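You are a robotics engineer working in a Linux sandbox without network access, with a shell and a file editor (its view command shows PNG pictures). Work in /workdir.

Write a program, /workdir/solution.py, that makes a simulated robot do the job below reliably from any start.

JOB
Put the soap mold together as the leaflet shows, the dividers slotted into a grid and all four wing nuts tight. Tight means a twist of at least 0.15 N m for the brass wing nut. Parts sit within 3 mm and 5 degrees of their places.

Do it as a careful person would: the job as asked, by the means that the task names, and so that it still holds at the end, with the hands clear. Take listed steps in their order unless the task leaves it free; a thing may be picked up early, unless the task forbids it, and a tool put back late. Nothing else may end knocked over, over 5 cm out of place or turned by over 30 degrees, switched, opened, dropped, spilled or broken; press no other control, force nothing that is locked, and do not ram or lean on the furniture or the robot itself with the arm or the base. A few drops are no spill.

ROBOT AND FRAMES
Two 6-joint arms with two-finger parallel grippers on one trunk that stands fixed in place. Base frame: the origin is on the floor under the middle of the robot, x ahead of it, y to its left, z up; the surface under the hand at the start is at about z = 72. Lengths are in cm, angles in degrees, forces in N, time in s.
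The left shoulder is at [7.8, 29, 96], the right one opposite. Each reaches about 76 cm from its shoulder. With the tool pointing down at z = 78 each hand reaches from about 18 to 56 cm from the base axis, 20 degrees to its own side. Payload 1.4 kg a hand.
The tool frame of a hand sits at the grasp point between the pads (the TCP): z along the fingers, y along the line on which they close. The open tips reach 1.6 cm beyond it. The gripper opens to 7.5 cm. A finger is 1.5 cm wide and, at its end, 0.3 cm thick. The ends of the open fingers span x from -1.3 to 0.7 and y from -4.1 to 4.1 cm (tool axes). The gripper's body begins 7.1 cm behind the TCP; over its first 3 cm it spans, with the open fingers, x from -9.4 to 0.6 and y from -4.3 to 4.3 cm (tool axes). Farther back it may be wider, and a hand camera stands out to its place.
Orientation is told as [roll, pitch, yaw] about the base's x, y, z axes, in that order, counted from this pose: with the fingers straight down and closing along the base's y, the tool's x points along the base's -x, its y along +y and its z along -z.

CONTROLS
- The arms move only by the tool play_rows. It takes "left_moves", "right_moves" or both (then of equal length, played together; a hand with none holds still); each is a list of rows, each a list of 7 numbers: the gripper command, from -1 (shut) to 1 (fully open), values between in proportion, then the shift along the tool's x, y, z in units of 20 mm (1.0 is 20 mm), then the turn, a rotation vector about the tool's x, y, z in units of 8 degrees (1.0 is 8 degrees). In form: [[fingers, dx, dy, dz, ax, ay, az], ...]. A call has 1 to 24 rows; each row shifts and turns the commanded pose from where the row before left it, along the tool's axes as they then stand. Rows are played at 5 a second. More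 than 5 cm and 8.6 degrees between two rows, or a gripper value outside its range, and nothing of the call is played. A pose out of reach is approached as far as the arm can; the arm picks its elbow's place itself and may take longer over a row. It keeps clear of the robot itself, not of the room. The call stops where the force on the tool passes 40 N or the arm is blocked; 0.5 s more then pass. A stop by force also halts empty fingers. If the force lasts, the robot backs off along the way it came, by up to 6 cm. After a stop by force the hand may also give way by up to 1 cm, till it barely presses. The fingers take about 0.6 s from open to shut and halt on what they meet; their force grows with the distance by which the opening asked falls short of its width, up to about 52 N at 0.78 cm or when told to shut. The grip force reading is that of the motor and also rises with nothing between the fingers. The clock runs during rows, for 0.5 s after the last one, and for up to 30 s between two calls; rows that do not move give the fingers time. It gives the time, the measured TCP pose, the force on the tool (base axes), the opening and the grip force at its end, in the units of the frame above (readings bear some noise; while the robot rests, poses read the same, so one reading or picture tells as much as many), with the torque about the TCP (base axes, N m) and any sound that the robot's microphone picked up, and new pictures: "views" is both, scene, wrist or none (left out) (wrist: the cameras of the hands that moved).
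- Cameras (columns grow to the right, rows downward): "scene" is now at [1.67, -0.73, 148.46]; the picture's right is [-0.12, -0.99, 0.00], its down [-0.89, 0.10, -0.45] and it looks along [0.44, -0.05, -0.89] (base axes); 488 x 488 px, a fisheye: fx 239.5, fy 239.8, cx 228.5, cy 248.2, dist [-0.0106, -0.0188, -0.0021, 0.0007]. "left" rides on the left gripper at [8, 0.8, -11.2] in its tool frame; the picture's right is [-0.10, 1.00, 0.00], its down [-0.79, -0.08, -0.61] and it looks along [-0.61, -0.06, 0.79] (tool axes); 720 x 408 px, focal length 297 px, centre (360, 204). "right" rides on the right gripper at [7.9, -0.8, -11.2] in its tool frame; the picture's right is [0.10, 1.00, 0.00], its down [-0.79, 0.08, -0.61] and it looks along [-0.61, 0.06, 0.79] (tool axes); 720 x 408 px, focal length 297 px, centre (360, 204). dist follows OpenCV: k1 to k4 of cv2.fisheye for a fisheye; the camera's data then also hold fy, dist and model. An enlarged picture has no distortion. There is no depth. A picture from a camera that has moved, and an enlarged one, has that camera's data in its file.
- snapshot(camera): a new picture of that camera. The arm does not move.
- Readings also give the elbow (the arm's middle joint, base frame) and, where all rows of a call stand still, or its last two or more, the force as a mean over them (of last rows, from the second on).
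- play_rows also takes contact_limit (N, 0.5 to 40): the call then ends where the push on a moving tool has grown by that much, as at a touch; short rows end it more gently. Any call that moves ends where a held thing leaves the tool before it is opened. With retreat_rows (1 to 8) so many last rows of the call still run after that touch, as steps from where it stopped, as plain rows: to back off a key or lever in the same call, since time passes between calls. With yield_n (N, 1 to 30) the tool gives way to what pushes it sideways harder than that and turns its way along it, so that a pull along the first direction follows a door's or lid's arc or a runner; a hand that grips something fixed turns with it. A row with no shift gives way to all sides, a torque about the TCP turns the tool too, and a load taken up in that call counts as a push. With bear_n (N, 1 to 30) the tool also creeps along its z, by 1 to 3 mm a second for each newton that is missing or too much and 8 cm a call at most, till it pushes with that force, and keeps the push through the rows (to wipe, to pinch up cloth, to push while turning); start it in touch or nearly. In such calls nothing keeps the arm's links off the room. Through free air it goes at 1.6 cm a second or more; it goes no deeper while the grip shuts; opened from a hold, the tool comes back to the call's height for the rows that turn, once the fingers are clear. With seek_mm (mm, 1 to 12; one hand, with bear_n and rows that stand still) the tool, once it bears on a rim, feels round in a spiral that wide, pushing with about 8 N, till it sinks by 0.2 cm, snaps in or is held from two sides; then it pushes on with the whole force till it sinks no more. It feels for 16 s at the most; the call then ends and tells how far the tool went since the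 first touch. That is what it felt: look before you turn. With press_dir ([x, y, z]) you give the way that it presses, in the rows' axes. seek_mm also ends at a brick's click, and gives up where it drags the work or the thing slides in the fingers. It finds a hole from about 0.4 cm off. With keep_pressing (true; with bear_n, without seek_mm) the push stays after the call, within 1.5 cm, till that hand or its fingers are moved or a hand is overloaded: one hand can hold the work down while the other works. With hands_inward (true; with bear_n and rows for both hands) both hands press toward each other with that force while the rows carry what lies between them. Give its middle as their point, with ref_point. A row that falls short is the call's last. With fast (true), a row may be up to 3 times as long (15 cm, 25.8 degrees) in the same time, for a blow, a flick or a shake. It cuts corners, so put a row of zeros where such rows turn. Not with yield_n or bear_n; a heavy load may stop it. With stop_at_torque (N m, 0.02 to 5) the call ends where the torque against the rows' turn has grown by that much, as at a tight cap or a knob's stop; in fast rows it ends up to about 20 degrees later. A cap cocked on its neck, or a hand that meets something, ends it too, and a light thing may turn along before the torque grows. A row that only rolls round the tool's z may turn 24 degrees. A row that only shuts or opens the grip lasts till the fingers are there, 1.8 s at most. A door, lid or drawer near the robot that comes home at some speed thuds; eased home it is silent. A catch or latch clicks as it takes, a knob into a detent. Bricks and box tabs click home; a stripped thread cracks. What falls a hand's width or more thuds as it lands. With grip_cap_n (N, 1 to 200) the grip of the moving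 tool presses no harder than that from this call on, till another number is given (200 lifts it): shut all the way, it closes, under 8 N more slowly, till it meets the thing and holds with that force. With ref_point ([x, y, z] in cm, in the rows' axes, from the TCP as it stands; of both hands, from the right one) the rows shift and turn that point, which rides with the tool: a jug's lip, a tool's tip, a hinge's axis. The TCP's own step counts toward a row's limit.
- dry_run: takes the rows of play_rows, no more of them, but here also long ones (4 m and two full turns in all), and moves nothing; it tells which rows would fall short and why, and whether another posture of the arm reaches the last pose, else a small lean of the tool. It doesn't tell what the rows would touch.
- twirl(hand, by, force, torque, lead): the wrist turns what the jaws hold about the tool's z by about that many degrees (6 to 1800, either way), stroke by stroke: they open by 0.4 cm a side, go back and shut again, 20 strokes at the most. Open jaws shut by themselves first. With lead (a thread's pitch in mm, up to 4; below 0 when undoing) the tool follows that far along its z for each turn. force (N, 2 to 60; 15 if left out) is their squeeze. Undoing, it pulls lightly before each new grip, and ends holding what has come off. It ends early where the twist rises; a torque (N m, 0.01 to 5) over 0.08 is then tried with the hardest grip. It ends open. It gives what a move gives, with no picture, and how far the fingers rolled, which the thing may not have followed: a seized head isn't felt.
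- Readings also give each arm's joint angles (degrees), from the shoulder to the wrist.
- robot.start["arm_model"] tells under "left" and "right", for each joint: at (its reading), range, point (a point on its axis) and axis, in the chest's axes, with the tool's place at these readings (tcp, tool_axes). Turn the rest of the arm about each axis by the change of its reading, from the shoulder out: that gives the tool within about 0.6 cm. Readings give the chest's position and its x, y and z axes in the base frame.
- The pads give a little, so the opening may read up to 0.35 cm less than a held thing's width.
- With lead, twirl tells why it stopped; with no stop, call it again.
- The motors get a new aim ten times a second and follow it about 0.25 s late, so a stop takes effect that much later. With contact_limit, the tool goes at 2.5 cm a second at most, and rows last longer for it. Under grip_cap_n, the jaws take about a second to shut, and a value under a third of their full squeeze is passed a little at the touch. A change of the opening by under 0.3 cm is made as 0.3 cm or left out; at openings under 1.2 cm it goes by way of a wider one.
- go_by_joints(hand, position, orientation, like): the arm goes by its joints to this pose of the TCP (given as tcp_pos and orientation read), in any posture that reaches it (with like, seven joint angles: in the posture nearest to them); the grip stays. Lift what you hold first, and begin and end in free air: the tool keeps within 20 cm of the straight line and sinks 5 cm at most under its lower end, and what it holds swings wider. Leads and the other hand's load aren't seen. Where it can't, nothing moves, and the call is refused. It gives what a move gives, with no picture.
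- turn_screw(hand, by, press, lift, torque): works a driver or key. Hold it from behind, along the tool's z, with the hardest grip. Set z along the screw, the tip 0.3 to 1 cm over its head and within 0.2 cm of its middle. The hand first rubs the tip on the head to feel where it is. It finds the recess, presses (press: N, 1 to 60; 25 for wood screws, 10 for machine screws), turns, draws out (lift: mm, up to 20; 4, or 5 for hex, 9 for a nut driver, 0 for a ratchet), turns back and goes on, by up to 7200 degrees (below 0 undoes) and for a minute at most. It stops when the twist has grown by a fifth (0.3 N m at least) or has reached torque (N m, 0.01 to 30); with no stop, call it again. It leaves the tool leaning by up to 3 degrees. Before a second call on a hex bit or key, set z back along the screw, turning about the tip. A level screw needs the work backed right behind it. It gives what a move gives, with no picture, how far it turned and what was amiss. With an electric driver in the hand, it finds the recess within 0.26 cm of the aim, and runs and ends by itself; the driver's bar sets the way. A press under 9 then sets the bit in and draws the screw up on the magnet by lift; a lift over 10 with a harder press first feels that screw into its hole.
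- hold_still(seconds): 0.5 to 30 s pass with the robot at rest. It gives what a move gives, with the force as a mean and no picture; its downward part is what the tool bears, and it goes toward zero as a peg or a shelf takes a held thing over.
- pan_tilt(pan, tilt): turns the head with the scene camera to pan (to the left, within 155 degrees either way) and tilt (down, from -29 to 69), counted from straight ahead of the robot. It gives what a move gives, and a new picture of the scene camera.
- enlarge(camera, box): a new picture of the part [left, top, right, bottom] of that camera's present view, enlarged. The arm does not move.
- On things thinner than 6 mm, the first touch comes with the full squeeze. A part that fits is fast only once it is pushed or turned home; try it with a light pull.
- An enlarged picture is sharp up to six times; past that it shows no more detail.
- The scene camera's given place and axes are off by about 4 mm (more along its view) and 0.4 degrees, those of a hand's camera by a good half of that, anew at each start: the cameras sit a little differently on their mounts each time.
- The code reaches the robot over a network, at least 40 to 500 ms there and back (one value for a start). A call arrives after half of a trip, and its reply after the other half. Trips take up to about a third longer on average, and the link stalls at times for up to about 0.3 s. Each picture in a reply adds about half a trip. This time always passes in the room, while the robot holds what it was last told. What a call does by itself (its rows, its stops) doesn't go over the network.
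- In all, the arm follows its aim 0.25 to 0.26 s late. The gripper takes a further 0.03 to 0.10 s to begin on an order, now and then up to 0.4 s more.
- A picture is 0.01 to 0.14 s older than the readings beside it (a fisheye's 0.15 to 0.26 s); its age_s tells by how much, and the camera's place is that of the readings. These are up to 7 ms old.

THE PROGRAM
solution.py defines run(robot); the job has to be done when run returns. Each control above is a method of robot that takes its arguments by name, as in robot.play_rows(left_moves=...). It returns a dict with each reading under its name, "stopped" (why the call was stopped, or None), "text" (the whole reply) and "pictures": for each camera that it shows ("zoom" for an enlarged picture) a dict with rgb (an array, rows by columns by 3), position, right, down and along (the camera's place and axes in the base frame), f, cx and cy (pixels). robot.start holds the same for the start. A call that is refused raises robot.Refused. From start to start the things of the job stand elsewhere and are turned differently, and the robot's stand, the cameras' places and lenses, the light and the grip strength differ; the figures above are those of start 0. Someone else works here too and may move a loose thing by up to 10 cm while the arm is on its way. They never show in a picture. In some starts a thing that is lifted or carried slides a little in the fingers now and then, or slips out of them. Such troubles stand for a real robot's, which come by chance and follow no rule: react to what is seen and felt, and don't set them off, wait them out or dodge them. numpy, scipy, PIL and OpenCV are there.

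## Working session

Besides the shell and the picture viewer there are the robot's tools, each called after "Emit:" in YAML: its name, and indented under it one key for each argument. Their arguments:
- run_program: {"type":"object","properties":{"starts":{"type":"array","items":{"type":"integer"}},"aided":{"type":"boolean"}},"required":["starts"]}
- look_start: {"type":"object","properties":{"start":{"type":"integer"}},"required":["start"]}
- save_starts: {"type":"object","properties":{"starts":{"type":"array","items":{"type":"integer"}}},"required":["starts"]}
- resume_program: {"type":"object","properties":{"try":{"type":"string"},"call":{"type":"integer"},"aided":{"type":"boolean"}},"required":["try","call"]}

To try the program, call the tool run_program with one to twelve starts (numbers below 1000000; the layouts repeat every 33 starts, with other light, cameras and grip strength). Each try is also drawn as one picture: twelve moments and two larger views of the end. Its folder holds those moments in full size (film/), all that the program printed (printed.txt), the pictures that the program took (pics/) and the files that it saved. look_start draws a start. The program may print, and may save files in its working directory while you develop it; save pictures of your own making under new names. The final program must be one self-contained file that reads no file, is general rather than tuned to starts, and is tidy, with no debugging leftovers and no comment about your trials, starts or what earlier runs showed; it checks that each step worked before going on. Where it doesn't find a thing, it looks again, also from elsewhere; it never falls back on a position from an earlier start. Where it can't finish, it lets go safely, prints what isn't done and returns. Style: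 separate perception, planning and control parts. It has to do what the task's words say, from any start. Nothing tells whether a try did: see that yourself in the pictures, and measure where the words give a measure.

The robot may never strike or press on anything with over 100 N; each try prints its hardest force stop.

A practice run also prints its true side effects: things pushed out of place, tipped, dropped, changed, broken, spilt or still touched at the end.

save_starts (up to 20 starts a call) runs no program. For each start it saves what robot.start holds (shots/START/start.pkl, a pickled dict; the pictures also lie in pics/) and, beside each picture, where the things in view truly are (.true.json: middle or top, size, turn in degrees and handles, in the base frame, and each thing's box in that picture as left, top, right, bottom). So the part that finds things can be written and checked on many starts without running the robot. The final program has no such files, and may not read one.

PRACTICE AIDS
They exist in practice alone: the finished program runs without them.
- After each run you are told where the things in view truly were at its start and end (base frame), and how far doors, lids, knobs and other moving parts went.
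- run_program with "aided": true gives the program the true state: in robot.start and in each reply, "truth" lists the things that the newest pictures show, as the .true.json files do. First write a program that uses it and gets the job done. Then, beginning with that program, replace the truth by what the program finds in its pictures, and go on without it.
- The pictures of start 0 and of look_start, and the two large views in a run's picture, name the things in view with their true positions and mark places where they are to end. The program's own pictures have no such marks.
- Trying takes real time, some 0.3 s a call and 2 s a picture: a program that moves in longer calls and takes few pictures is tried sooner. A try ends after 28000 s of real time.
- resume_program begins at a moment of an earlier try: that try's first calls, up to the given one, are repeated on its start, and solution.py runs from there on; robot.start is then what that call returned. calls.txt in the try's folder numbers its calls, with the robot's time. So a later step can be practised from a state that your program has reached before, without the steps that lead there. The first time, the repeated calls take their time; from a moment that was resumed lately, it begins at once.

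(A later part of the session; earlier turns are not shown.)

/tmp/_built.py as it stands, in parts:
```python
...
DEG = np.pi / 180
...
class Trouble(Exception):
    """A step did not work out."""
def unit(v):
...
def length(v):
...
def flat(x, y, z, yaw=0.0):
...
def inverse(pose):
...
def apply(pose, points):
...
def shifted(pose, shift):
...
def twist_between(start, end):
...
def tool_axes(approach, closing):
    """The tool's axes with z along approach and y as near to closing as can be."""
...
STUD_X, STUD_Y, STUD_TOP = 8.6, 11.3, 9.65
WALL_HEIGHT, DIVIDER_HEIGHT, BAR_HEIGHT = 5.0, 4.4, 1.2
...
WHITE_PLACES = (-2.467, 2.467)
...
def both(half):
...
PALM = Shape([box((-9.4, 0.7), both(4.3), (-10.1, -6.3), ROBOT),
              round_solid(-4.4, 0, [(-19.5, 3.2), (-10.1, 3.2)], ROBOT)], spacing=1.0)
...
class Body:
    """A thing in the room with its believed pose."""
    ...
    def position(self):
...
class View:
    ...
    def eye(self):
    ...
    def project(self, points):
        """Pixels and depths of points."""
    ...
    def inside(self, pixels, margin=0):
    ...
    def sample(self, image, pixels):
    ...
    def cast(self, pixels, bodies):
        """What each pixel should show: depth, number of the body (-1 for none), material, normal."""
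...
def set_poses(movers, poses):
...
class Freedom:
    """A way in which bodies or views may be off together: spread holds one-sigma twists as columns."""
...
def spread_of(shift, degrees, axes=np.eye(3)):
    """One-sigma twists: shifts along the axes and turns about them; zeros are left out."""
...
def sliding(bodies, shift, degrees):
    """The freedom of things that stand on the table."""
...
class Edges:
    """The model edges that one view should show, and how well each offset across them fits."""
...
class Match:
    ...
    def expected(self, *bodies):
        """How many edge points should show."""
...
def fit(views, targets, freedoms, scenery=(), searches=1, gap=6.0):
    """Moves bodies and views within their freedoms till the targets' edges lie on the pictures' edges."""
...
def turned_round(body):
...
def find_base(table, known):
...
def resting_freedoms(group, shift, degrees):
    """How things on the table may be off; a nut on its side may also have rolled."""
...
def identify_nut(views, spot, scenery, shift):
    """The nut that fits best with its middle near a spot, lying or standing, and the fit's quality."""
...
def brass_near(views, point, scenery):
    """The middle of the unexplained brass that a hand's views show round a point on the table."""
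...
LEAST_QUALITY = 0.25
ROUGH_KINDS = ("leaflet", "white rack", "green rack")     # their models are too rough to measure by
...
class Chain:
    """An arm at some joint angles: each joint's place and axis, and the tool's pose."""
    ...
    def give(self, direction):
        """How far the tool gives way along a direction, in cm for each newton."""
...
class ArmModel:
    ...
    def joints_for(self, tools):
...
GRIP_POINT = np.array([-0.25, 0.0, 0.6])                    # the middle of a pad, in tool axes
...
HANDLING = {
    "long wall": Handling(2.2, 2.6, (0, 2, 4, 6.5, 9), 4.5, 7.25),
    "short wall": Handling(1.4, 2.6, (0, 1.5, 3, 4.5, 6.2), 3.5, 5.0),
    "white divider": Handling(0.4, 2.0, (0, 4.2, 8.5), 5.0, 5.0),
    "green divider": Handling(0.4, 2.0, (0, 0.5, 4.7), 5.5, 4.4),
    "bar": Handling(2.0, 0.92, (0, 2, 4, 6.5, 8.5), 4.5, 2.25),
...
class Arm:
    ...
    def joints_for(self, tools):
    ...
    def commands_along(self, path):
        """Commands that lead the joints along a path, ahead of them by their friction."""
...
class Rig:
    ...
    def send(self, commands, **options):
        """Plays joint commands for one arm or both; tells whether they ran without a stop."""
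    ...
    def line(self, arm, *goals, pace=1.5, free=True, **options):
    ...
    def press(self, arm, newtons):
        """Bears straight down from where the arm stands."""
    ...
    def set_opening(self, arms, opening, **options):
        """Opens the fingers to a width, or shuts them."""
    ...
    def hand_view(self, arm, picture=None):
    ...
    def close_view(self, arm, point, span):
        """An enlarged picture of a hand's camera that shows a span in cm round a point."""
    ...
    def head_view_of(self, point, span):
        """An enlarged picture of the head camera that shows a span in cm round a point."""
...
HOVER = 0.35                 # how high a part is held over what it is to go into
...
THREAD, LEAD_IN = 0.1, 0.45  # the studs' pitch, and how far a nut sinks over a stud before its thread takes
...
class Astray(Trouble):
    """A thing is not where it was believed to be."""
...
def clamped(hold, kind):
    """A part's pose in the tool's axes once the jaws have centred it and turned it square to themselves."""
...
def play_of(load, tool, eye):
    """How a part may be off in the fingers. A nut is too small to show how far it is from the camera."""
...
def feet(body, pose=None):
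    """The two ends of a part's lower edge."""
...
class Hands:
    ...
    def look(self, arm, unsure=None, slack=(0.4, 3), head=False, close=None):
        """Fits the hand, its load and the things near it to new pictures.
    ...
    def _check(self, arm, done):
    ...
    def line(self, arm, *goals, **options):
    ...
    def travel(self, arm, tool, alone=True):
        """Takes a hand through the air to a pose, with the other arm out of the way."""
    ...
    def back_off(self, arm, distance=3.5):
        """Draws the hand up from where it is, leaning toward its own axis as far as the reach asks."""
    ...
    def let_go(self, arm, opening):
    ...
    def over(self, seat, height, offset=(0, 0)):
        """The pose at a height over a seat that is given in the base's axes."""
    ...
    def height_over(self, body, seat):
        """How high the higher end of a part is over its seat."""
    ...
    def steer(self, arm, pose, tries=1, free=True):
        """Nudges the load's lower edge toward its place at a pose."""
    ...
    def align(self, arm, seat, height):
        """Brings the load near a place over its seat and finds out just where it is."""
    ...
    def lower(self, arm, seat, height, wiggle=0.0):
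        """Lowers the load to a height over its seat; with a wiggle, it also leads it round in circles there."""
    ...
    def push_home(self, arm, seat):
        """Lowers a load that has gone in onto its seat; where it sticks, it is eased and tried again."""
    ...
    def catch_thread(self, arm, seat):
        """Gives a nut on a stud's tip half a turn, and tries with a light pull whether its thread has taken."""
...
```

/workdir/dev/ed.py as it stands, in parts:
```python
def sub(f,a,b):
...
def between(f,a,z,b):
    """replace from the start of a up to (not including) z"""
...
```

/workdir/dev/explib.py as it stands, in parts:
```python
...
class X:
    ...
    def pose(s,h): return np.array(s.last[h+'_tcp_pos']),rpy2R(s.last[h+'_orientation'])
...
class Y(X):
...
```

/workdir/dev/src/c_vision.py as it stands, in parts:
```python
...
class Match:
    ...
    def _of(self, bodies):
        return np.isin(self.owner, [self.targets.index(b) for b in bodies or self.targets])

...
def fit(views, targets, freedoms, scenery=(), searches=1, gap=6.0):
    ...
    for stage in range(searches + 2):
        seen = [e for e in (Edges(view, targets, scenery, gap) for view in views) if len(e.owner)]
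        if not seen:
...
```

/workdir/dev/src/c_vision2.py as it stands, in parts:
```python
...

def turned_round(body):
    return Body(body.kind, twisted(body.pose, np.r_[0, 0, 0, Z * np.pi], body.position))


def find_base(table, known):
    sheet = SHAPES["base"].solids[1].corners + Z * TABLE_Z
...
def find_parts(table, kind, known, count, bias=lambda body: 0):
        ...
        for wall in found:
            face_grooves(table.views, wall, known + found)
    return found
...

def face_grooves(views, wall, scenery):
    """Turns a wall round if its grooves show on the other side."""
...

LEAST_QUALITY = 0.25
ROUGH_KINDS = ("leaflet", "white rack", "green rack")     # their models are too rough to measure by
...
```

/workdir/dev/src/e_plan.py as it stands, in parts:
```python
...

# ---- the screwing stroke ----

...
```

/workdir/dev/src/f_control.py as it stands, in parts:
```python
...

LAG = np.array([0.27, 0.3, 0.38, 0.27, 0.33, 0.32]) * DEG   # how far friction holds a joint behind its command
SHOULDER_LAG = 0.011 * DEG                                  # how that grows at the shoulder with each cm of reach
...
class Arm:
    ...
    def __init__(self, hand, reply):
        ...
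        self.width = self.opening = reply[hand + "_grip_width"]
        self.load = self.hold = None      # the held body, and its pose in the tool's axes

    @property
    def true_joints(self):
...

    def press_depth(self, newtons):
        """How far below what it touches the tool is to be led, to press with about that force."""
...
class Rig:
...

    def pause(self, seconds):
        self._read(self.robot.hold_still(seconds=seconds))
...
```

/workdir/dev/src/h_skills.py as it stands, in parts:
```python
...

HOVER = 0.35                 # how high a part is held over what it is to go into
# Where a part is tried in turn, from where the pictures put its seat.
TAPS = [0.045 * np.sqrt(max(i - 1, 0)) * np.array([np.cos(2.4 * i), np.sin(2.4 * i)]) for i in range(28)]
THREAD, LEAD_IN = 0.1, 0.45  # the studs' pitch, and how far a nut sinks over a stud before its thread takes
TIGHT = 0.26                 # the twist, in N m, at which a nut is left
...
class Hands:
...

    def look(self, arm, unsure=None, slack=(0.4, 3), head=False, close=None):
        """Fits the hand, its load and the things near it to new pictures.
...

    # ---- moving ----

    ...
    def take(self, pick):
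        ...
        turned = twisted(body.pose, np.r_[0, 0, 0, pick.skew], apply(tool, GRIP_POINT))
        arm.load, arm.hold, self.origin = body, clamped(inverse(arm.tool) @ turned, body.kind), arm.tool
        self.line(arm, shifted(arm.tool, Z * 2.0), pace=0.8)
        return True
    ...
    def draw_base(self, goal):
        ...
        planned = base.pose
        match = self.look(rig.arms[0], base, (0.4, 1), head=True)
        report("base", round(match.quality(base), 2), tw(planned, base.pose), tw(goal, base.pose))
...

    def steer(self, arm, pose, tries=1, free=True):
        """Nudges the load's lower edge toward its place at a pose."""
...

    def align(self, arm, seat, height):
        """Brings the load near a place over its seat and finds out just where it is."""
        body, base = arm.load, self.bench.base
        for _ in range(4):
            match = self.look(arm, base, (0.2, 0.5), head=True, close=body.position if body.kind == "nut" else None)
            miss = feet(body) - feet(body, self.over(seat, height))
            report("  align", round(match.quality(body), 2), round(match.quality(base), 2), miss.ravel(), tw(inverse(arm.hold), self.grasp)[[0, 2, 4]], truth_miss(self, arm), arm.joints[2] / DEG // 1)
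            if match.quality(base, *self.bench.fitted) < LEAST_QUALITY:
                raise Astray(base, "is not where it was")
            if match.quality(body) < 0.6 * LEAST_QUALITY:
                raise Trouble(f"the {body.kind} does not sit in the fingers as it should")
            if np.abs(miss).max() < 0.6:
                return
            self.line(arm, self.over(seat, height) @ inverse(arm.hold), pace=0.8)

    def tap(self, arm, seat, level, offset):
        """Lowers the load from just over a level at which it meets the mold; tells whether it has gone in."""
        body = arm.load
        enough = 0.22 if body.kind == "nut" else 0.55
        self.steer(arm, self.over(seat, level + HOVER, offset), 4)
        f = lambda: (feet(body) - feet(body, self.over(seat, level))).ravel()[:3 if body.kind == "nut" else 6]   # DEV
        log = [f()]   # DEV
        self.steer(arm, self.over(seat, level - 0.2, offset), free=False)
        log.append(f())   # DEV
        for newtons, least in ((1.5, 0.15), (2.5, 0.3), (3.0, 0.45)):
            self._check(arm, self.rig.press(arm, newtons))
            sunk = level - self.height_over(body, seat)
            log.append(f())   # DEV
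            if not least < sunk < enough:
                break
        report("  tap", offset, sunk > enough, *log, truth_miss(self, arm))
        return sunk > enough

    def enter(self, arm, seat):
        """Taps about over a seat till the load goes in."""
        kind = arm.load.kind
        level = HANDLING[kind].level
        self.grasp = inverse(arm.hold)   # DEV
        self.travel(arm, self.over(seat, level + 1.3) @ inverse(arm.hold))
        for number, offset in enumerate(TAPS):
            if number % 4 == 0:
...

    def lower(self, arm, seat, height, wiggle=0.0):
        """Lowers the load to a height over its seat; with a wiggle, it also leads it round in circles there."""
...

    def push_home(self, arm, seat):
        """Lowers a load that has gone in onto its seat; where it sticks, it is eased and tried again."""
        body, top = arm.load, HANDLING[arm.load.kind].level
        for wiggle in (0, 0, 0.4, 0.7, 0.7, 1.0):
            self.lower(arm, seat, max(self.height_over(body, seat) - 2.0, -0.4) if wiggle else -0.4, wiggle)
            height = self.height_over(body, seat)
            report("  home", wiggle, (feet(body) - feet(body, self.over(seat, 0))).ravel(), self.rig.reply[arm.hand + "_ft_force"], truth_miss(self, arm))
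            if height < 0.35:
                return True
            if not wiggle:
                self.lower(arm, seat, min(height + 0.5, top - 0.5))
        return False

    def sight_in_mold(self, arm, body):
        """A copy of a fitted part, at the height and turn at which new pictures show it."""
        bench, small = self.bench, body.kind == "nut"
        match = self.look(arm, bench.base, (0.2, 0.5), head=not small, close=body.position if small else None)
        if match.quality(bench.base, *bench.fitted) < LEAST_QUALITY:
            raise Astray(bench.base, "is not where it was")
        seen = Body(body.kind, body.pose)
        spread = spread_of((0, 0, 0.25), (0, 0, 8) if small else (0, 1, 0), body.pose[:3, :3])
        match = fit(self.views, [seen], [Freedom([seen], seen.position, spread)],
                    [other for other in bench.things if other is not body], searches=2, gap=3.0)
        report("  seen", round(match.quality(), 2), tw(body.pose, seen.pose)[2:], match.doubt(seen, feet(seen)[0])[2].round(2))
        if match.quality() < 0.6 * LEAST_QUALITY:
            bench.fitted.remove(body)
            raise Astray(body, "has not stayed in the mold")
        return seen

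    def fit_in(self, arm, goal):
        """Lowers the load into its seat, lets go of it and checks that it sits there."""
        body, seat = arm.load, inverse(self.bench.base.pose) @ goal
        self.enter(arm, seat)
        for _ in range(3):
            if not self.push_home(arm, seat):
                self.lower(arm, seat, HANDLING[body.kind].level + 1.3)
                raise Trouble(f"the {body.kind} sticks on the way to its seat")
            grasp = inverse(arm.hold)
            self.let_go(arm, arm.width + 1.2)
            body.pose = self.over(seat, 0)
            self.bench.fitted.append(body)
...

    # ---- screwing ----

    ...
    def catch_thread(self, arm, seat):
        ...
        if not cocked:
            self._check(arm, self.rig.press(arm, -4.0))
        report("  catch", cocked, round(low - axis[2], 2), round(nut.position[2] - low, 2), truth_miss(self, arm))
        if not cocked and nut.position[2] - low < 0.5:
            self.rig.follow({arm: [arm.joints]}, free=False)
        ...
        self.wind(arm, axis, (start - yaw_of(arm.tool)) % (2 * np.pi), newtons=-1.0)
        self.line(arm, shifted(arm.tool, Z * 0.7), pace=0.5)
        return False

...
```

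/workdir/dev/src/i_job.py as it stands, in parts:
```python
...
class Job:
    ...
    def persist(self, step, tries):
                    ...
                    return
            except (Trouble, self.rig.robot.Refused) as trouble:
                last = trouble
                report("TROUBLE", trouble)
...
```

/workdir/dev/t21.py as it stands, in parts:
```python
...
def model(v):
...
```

View /tmp/o.png

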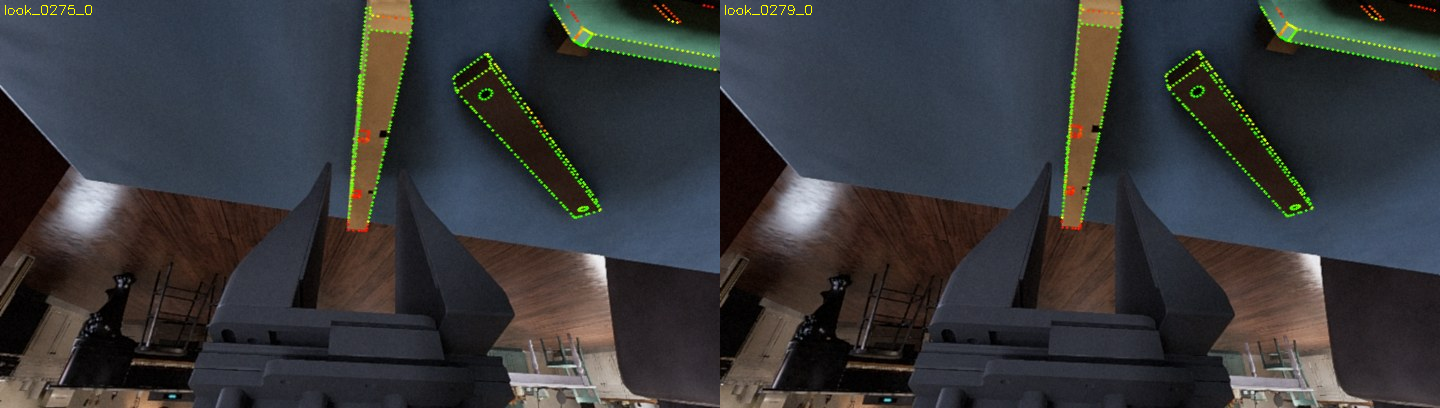

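```bash
cd /workdir/dev; cp -r src /tmp/src_036; cat > p.py <<'E'
from ed import *
# ---- vision
sub('c','''        return np.isin(self.owner, [self.targets.index(b) for b in bodies or self.targets])''',
'''        return np.isin(self.owner, [i for i, body in enumerate(self.targets) if body in bodies or not bodies])''')
sub('c','''        seen = [e for e in (Edges(view, targets, scenery, gap) for view in views) if len(e.owner)]''',
'''        seen = [e for e in (Edges(view, targets, scenery, gap) for view in views if targets) if len(e.owner)]''')
between('c2','def face_grooves(','LEAST_QUALITY =','''def find_lengthwise(views, group, body, scenery):
    """Slides a group along one of its bodies, if the ends show that it lies elsewhere; tells whether they do."""
    before, along = [member.pose for member in group], body.pose[:3, :3]
    targets = [member for member in group if member.kind not in ROUGH_KINDS]
    rated = []
    for shift in np.arange(-10, 10.1, 1.25):
        set_poses(group, [shifted(pose, along[:, 0] * shift) for pose in before])
        freedom = Freedom(group, body.position, spread_of((0.4, 0.03, 0), (0, 0, 0.2), along))
        match = fit(views, targets, [freedom], scenery, gap=5.0)
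        rated.append((match.quality() + 0.04 * (shift == 0), shift, [member.pose for member in group]))
    _, shift, poses = max(rated, key=lambda option: option[0])
    set_poses(group, poses if shift else before)
    return shift != 0


def groove_evidence(views, wall, scenery):
    """How much more the notches of a wall's grooves show on the believed side of its top than on the other."""
    x, y = (STUD_Y, 0.85) if wall.kind == "long wall" else (WHITE_PLACES[1], 0.44)
    others, evidence = [body for body in scenery if body is not wall], 0.0
    for view, end in itertools.product(views, both(x)):
        rows = [[(end + along, side, WALL_HEIGHT / 2) for along in (-1.3, -0.2, 0, 0.2, 1.3)] for side in both(y)]
        pixels, depth = view.project(apply(wall.pose, rows))
        nearest = view.cast(pixels.reshape(-1, 2), others + view.blockers + view.veils)[0]
        if view.inside(pixels, 2).all() and (nearest > depth.ravel() - 0.3).all():
            looks = view.sample(view.looks, pixels)
            notches = np.linalg.norm(looks[:, 1:4] - looks[:, ::4].mean(1, keepdims=True), axis=2).max(1)
            evidence += notches[0] - notches[1]
    return evidence


def face_grooves(views, wall, scenery, least=0.25):
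    """Turns a wall round if its grooves show on the other side; tells whether they do."""
    evidence = groove_evidence(views, wall, scenery)
    if "report" in globals(): report("  grooves", round(evidence, 2))   # DEV
    if evidence < -least:
        wall.pose = wall.pose @ flat(0, 0, 0, np.pi)
    return evidence < -least


''')
between('c2','def turned_round(','def find_base(','')
sub('c2','face_grooves(table.views, wall, known + found)','face_grooves(table.views, wall, known + found, 0.0)')
# ---- planning
sub('e','''# ---- the screwing stroke ----''','''# ---- feeling for a seat ----

class SeatSearch:
    """Guesses at how far a seat is from where the pictures put it; each tap that misses thins them out.

    A guess is a shift in x, y and z and a swing of the part's ends. Pictures are least sure along their line of
    sight, and the height at which taps land tells about that.
    """

    def __init__(self, sight, swings):
        draws = np.random.default_rng(0).standard_t(3, (600, 5)).clip(-7, 7)
        self.guesses = draws[:, :4] * (0.06, 0.06, 0.07, 0.04 * swings) + 0.11 * draws[:, 4:] * np.r_[sight, 0]
        self.weights, self.heights, self.drifts = np.ones(len(draws)), [], []

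    def _nearness(self, places, width):
        apart = places[..., None, :] - self.guesses
        return np.exp(-0.5 * ((np.hypot(apart[..., 0], apart[..., 1]) + np.abs(apart[..., 3])) / width) ** 2)

    @property
    def height(self):
        return float(np.median(self.heights + [0.0] * (len(self.heights) < 2)))

    @property
    def drift(self):
        """By how much taps tend to land off their aim."""
        return sum(self.drifts[-5:], np.zeros(4)) / (len(self.drifts[-5:]) + 0.7) * (1, 1, 0, 1)

    def aim(self):
        belief = self.weights
        if self.heights:
            belief = belief * (0.003 + np.exp(-0.5 * ((self.guesses[:, 2] - np.median(self.heights)) / 0.1) ** 2))
        nearness = self._nearness(self.guesses, 0.13) * belief
        best = nearness[nearness.sum(1).argmax()]
        aim = best @ self.guesses / best.sum()
        return np.r_[aim[:2], self.height, aim[3]] - self.drift

    def missed(self, aim, landing):
        self.weights = self.weights ** 0.98 * (1 - 0.65 * self._nearness(landing, 0.11))
        self.heights.append(landing[2])
        self.drifts.append(landing - aim)


# ---- the screwing stroke ----''')
# ---- control
sub('f','np.array([0.27, 0.3, 0.38, 0.27, 0.33, 0.32])','np.array([0.25, 0.3, 0.26, 0.21, 0.29, 0.31])')
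sub('f','''        self.load = self.hold = None      # the held body, and its pose in the tool's axes
''','''        self.load = self.hold = None      # the held body, and its pose in the tool's axes
        self.settled_hold = None          # that pose as it was at the grip, or after the last plain slide
''')
sub('f','''    def press_depth(self''','''    def take_hold(self, body, hold):
        self.load, self.hold, self.settled_hold = body, hold, hold
        body.pose = self.tool @ hold

    def press_depth(self''')
sub('f','''    def pause(self''','''    def land(self, arm, tools, newtons):
        """Leads the tool through some poses, a row apart, and bears down at the last one."""
        path = arm.joints_for(np.array(tools))
        if np.isnan(path).any():
            raise Trouble("a path leaves the arm's reach")
        commands, bend = arm.commands_along(path), Chain(path[-1], arm.side).bend(-Z * newtons)
        return self.send({arm: commands + [commands[-1] + share * bend for share in (0.2, 0.6, 1)]})

    def pause(self''')
# ---- skills
between('h','HOVER = 0.35','THREAD, LEAD_IN','''HOVER = 0.5                  # how high a part is held over what it is to go into
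TAPS, TAPS_PER_LOOK = 48, 8
''')
between('h','    def look(self','    # ---- moving ----','''    def look(self, arm, unsure=None, slack=(0.4, 3), wide=None, close=None):
        """Fits the hand, its load and the things near it to new pictures.

        A body that is unsure may be off by the slack, in cm and degrees. Wide is a point to show with the head
        camera too, close one to enlarge.
        """
        if arm.stretched:
            self.rig.pause(1.0)
        trim, hold, arm.trim = arm.trim, arm.hold, np.eye(4)
        if arm.load:
            arm.take_hold(arm.load, arm.settled_hold)
        self.views = [self.rig.hand_view(arm)] + ([self.rig.close_view(arm, close, 7)] if close is not None else [])
        riders = len(self.views)
        if wide is not None:
            self.views.append(self.rig.head_view_of(wide, 36))
        hand = Body("robot", arm.tool, PALM)
        movers = [hand] + self.views + self.bench.things
        before, outcomes = [mover.pose for mover in movers], []
        for doubt in (1, 3):
            set_poses(movers, before)
            match = self._match(arm, hand, riders, unsure, slack, doubt)
            qualities = [match.quality(*some) for some in ([], [arm.load], [unsure]) if match.expected(*some) > 10] or [0]
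            outcomes.append((np.mean(qualities) / doubt ** 0.15, match, [mover.pose for mover in movers]))
            if min(qualities) > 0.4:
                break
        _, match, poses = max(outcomes, key=lambda outcome: outcome[0])
        if match.quality() > 0.15:
            set_poses(movers, poses)
            trim = hand.pose @ inverse(arm.model.tool(arm.true_joints))
            hold = inverse(hand.pose) @ arm.load.pose if arm.load else None
        else:
            set_poses(movers, before)
        arm.trim, arm.hold = trim, hold
        if arm.load:
            slide = twist_between(arm.settled_hold, hold)
            if length(slide[:3]) > 0.4 or length(slide[3:]) > 4 * DEG:
                arm.take_hold(arm.load, hold)
        return match

    def _match(self, arm, hand, riders, unsure, slack, doubt):
        """Fits first the hand to the things round it, then its load, then all together.

        The first views ride on the hand. They say little about their own distance, which is left to the arm's model.
        """
        views, things, load = self.views, self.bench.things, [arm.load] if arm.load else []
        groups = [[body for body in group if body is not arm.load] for group in self.bench.groups()]
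        groups = [group for group in groups
                  if any(b.kind not in ROUGH_KINDS and length(b.position - hand.position) < 32 for b in group)]
        targets = [body for group in groups for body in group if body.kind not in ROUGH_KINDS]
        sight = tool_axes(hand.position - views[0].eye, hand.pose[:3, 1])
        main = [Freedom(views[:riders] + [hand] + load, hand.position, doubt * spread_of((0.25, 0.25, 0.03), 0.5, sight))]
        main += [freedom for group in groups if unsure in group for freedom in resting_freedoms(group, *slack)]
        main += [Freedom([view], view.eye, spread_of(0.15, 0.15)) for view in views[riders:]]
        others = [sliding(group, 0.15, 4 if group[0].kind == "nut" else 0.5) for group in groups if unsure not in group]
        fit(views, targets, main, things, searches=2 + (doubt > 1), gap=6.0)
        if load:
            main.append(Freedom(load, apply(hand.pose, GRIP_POINT),
                                play_of(arm.load, hand.pose, views[0].eye) * doubt ** 0.7))
            fit(views, load, main[-1:], things, searches=2, gap=4.0)
        return fit(views, load + targets, main + others, things, searches=0, gap=5.0)

    def inspect(self, arm, body):
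        """Finds out just how a body near the hand rests on the table."""
        believed, things = body.pose, self.bench.things
        if body.kind == "nut":
            quality = self.look(arm, body, (0.4, 10), close=body.position).quality(body)
            if quality < 0.4:
                others = [other for other in things if other is not body]
                spot = brass_near(self.views, apply(believed, 0.85 * Z), others)
                rival, nut = identify_nut(self.views, spot, others, 0.3)
                report("  identify", round(rival, 2), nut.pose[2, 2].round(2), nut.position - believed[:3, 3])
                if rival > quality:
                    quality, body.pose = rival, nut.pose
        else:
            quality = self.look(arm, body, (0.4, 2.5), wide=body.position).quality(body)
            group = next(group for group in self.bench.groups() if body in group)
            if quality > 0.6 * LEAST_QUALITY and find_lengthwise(self.views, group, body, things):
                report("  lengthwise", round(quality, 2), body.position - believed[:3, 3])
                quality = self.look(arm, body, (0.4, 2.5), wide=body.position).quality(body)
        report("  inspect", round(quality, 2))
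        if quality < LEAST_QUALITY:
            body.pose = believed
            raise Astray(body, "is not where it was")
        if body.kind.endswith("wall"):
            face_grooves(self.views, body, things)

''')
sub('h','''        arm.load, arm.hold, self.origin = body, clamped(inverse(arm.tool) @ turned, body.kind), arm.tool
''','''        arm.take_hold(body, clamped(inverse(arm.tool) @ turned, body.kind))
        self.origin = arm.tool
''')
sub('h','match = self.look(rig.arms[0], base, (0.4, 1), head=True)','match = self.look(rig.arms[0], base, (0.4, 1), wide=base.position)')
between('h','    def steer(self','    def lower(self','''    def align(self, arm, seat, height):
        """Brings the load near a place over its seat and finds out just where it is."""
        body, base = arm.load, self.bench.base
        for _ in range(4):
            match = self.look(arm, base, (0.2, 0.5), wide=0.6 * body.position + 0.4 * base.position,
                              close=body.position if body.kind == "nut" else None)
            miss = feet(body) - feet(body, self.over(seat, height))
            report("  align", round(match.quality(body), 2), round(match.quality(base), 2), miss.ravel(), tw(inverse(arm.hold), self.grasp)[[0, 2, 4]], truth_miss(self, arm), arm.joints[2] / DEG // 1)
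            if match.quality(base, *self.bench.fitted) < LEAST_QUALITY:
                raise Astray(base, "is not where it was")
            if match.quality(body) < 0.6 * LEAST_QUALITY:
                raise Trouble(f"the {body.kind} does not sit in the fingers as it should")
            if body.kind.endswith("wall") and face_grooves(self.views, body, self.bench.things, 0.4):
                arm.take_hold(body, inverse(arm.tool) @ body.pose)
                raise Trouble(f"the {body.kind} faces the wrong way")
            if np.abs(miss).max() < 0.8:
                return
            self.line(arm, self.over(seat, height) @ inverse(arm.hold), pace=0.8)

    def tap(self, arm, seat, level, search):
        """Lifts the load just clear of a level at which it meets the mold and lowers it; tells if it has gone in."""
        body, aim = arm.load, search.aim()
        enough, lever = 0.22 if body.kind == "nut" else 0.55, body.shape.high[0] - 1.0
        tool = self.over(seat, level + aim[2], aim[:2]) @ flat(0, 0, 0, aim[3] / lever) @ inverse(arm.hold)
        way = [shifted(arm.tool, Z * max(tool[2, 3] + HOVER - arm.tool[2, 3], 0))]
        self._check(arm, self.rig.land(arm, way + [shifted(tool, Z * HOVER * share) for share in (1, 1, 0.5, 0)], 2.0))
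        ends = feet(body) - feet(body, self.over(seat, level))
        landing = np.r_[ends.mean(0), (ends[1] - ends[0]) @ body.pose[:3, 1] / 2]
        for newtons, least in ((2.5, 0.12), (3.0, 0.3), (3.0, 0.45), (0, np.inf)):
            sunk = level + search.height - self.height_over(body, seat)
            if not least < sunk < enough:
                break
            self._check(arm, self.rig.press(arm, newtons))
        report("  tap", sunk > enough, aim + search.drift, search.drift, landing, round(sunk, 2), truth_miss(self, arm))
        if sunk < enough:
            search.missed(aim, landing)
        else:
            search.landing = aim, landing
        return sunk > enough

    def enter(self, arm, seat):
        """Taps about over a seat till the load goes in; gives how much higher than believed the seat is felt to be.

        A green divider goes in twice: with its own slots, and then into those of the white ones.
        """
        kind = arm.load.kind
        levels = [HANDLING[kind].level] + [DIVIDER_HEIGHT / 2] * (kind == "green divider")
        self.grasp = inverse(arm.hold)   # DEV
        self.travel(arm, self.over(seat, levels[0] + 1.1) @ inverse(arm.hold))
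        self.align(arm, seat, levels[0] + 0.8)
        search = SeatSearch(unit(arm.tool[:3, 3] - self.views[0].eye), kind != "nut")
        for number in range(1, TAPS):
            if not self.tap(arm, seat, levels[0], search):
                if number % TAPS_PER_LOOK == 0:
                    self.lower(arm, seat, levels[0] + search.height + 0.8)
                    self.align(arm, seat, levels[0] + search.height + 0.8)
            elif len(levels) > 1:
                levels.pop(0)
                self.lower(arm, seat, levels[0] + search.height + HOVER + 0.2)
            elif kind != "nut" or self.catch_thread(arm, seat):
                return search.height
            else:
                search.missed(*search.landing)
        self.lower(arm, seat, HANDLING[kind].level + 1.3)
        raise Trouble(f"the {kind} does not go into its seat")

''')
between('h','    def push_home(self','    # ---- screwing ----','''    def push_home(self, arm, seat):
        """Lowers a load that has gone in onto its seat; where it sticks, it is eased and tried again."""
        body, top = arm.load, HANDLING[arm.load.kind].level
        for wiggle, enough in ((0, 0.35), (0, 0.35), (0.4, 0.9), (0.7, 0.9), (0.7, 0.9), (1.0, 0.9)):
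            self.lower(arm, seat, max(self.height_over(body, seat) - 2.0, -0.4) if wiggle else -0.4, wiggle)
            height = self.height_over(body, seat)
            report("  home", wiggle, (feet(body) - feet(body, self.over(seat, 0))).ravel(), self.rig.reply[arm.hand + "_ft_force"], truth_miss(self, arm))
            if height < enough:
                return True
            if not wiggle:
                self.lower(arm, seat, min(height + 0.5, top - 0.5))
        return False

    def sight_in_mold(self, arm, body):
        """A copy of a fitted part as new pictures show it: at its believed height, unless another fits clearly better."""
        bench, small = self.bench, body.kind == "nut"
        others = [other for other in bench.things if other is not body]
        for again in (False, True):
            if again:
                self.travel(arm, shifted(arm.tool, Z * 4 + Y * 5 * arm.side))
            match = self.look(arm, bench.base, (0.2, 0.5), wide=None if small and not again else bench.base.position,
                              close=body.position if small else None)
            if match.quality(bench.base, *bench.fitted) < LEAST_QUALITY:
                raise Astray(bench.base, "is not where it was")
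            rated = []
            for rise, doubt in ((0, 0.0), (0.3, 0.12)):
                seen = Body(body.kind, body.pose)
                spread = spread_of((0.03, 0.03, 0.03 + rise), (0, 0, 8) if small else (0, 0.1 + 4 * rise, 0), body.pose[:3, :3])
                quality = fit(self.views, [seen], [Freedom([seen], seen.position, spread)], others, 2, 3.0).quality()
                rated.append((quality - doubt, seen))
            quality, seen = max(rated, key=lambda pair: pair[0])
            report("  seen", [(round(q, 2), round(b.position[2] - body.position[2], 2)) for q, b in rated], round(tw(body.pose, seen.pose)[5]))
            if quality > 0.6 * LEAST_QUALITY:
                return seen
        bench.fitted.remove(body)
        raise Astray(body, "has not stayed in the mold")

    def fit_in(self, arm, goal):
        """Lowers the load into its seat, lets go of it and checks that it sits there."""
        body, seat = arm.load, inverse(self.bench.base.pose) @ goal
        felt = shifted(seat, Z * self.enter(arm, seat))
        for _ in range(3):
            if not self.push_home(arm, felt):
                self.lower(arm, felt, HANDLING[body.kind].level + 1.3)
                raise Trouble(f"the {body.kind} sticks on the way to its seat")
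            grasp = inverse(arm.hold)
            self.let_go(arm, arm.width + 1.2)
            body.pose = self.over(seat, 0)
            self.bench.fitted.append(body)
            self.back_off(arm)
            seen = self.sight_in_mold(arm, body)
            if self.height_over(seen, seat) < 0.3:
                return
            self.travel(arm, shifted(seen.pose @ grasp, Z * 3))
            self.line(arm, seen.pose @ grasp, pace=0.8)
            self.grip(arm, body, seen.pose)
            self.bench.fitted.remove(body)
            felt = seat
        raise Trouble(f"the {body.kind} does not stay down in its seat")

    def grip(self, arm, body, pose):
        """Shuts the fingers on a part in the mold."""
        self.rig.set_opening([arm], 0)
        if not abs(arm.width - HANDLING[body.kind].thickness) < 0.28:
            self.let_go(arm, HANDLING[body.kind].thickness + 1.2)
            raise Trouble(f"the fingers did not close well on the {body.kind} in the mold")
        arm.take_hold(body, clamped(inverse(arm.tool) @ pose, body.kind))

''')
sub('h','''            self._check(arm, self.rig.press(arm, -4.0))''','''            self._check(arm, self.rig.press(arm, -max(4.0, 0.9 / Chain(arm.joints, arm.side).give(Z))))''')
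sub('h','if not cocked and nut.position[2] - low < 0.5:','if not cocked and nut.position[2] - low < 0.3:')
sub('h','''        self.line(arm, shifted(arm.tool, Z * 0.7), pace=0.5)
        return False''','''        self.lower(arm, seat, HANDLING["nut"].level + 0.8)
        return False''')
sub('i','''            except (Trouble, self.rig.robot.Refused) as trouble:
                last = trouble''','''            except (Trouble, self.rig.robot.Refused) as trouble:
                last = trouble''')
E
python3 p.py && python3 -c "import lib" && grep -n "head=True\|head=" src/*.py
```

```text
(no output)
```

```bash
cd /workdir; ls; wc -l dev/src/*; ls dev | head -100; ls runs | tail -30
```

```text
__pycache__
dev
pics
runs
shots
solution.py
start0
   118 dev/src/a_geometry.py
   205 dev/src/b_models.py
   347 dev/src/c_vision.py
   350 dev/src/c_vision2.py
   150 dev/src/d_arm.py
   602 dev/src/e_plan.py
   275 dev/src/f_control.py
    67 dev/src/g_calib.py
   567 dev/src/h_skills.py
   264 dev/src/i_job.py
  2945 total
calls.py
e1.py
e10.py
e11.py
e12.py
e13.py
e14.py
e15.py
e16.py
e17.py
e18.py
e19.py
e2.py
e20.py
e21.py
e22.py
e23.py
e24.py
e25.py
e3.py
e4.py
e5.py
e6.py
e7.py
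e8.py
e9.py
ed.py
explib.py
explib2.py
kin.py
layouts.pkl
lib.py
mk.sh
mont.py
p.py
plot.py
rig.py
src
sum.py
t1.py
t1.txt
t10.py
t11.py
t12.py
t13.py
t14.py
t15.py
t16.py
t17.py
t18.py
t19.py
t2.py
t20.py
t21.py
t22.py
t23.py
t24.py
t25.py
t26.py
t27.py
t28.py
t29.py
t3.py
t30.py
t31.py
t32.py
t33.py
t34.py
t35.py
t36.py
t37.py
t38.py
t39.py
t4.py
t40.py
t41.py
t42.py
t43.py
t44.py
t45.py
t46.py
t47.py
t48.py
t5.py
t6.py
t7.py
t8.py
t9.py
tr.sh
027_start9
028_start7
029_start7
030_start0
030_start10
030_start11
030_start3
030_start7
030_start9
031_start7
032_start7
033_start7
034_start7
035_start7
036_start1
036_start11
036_start12
036_start13
036_start14
036_start2
036_start3
036_start4
036_start5
036_start6
036_start8
036_start9
037_start12
037_start5
038_start12
039_start12
```

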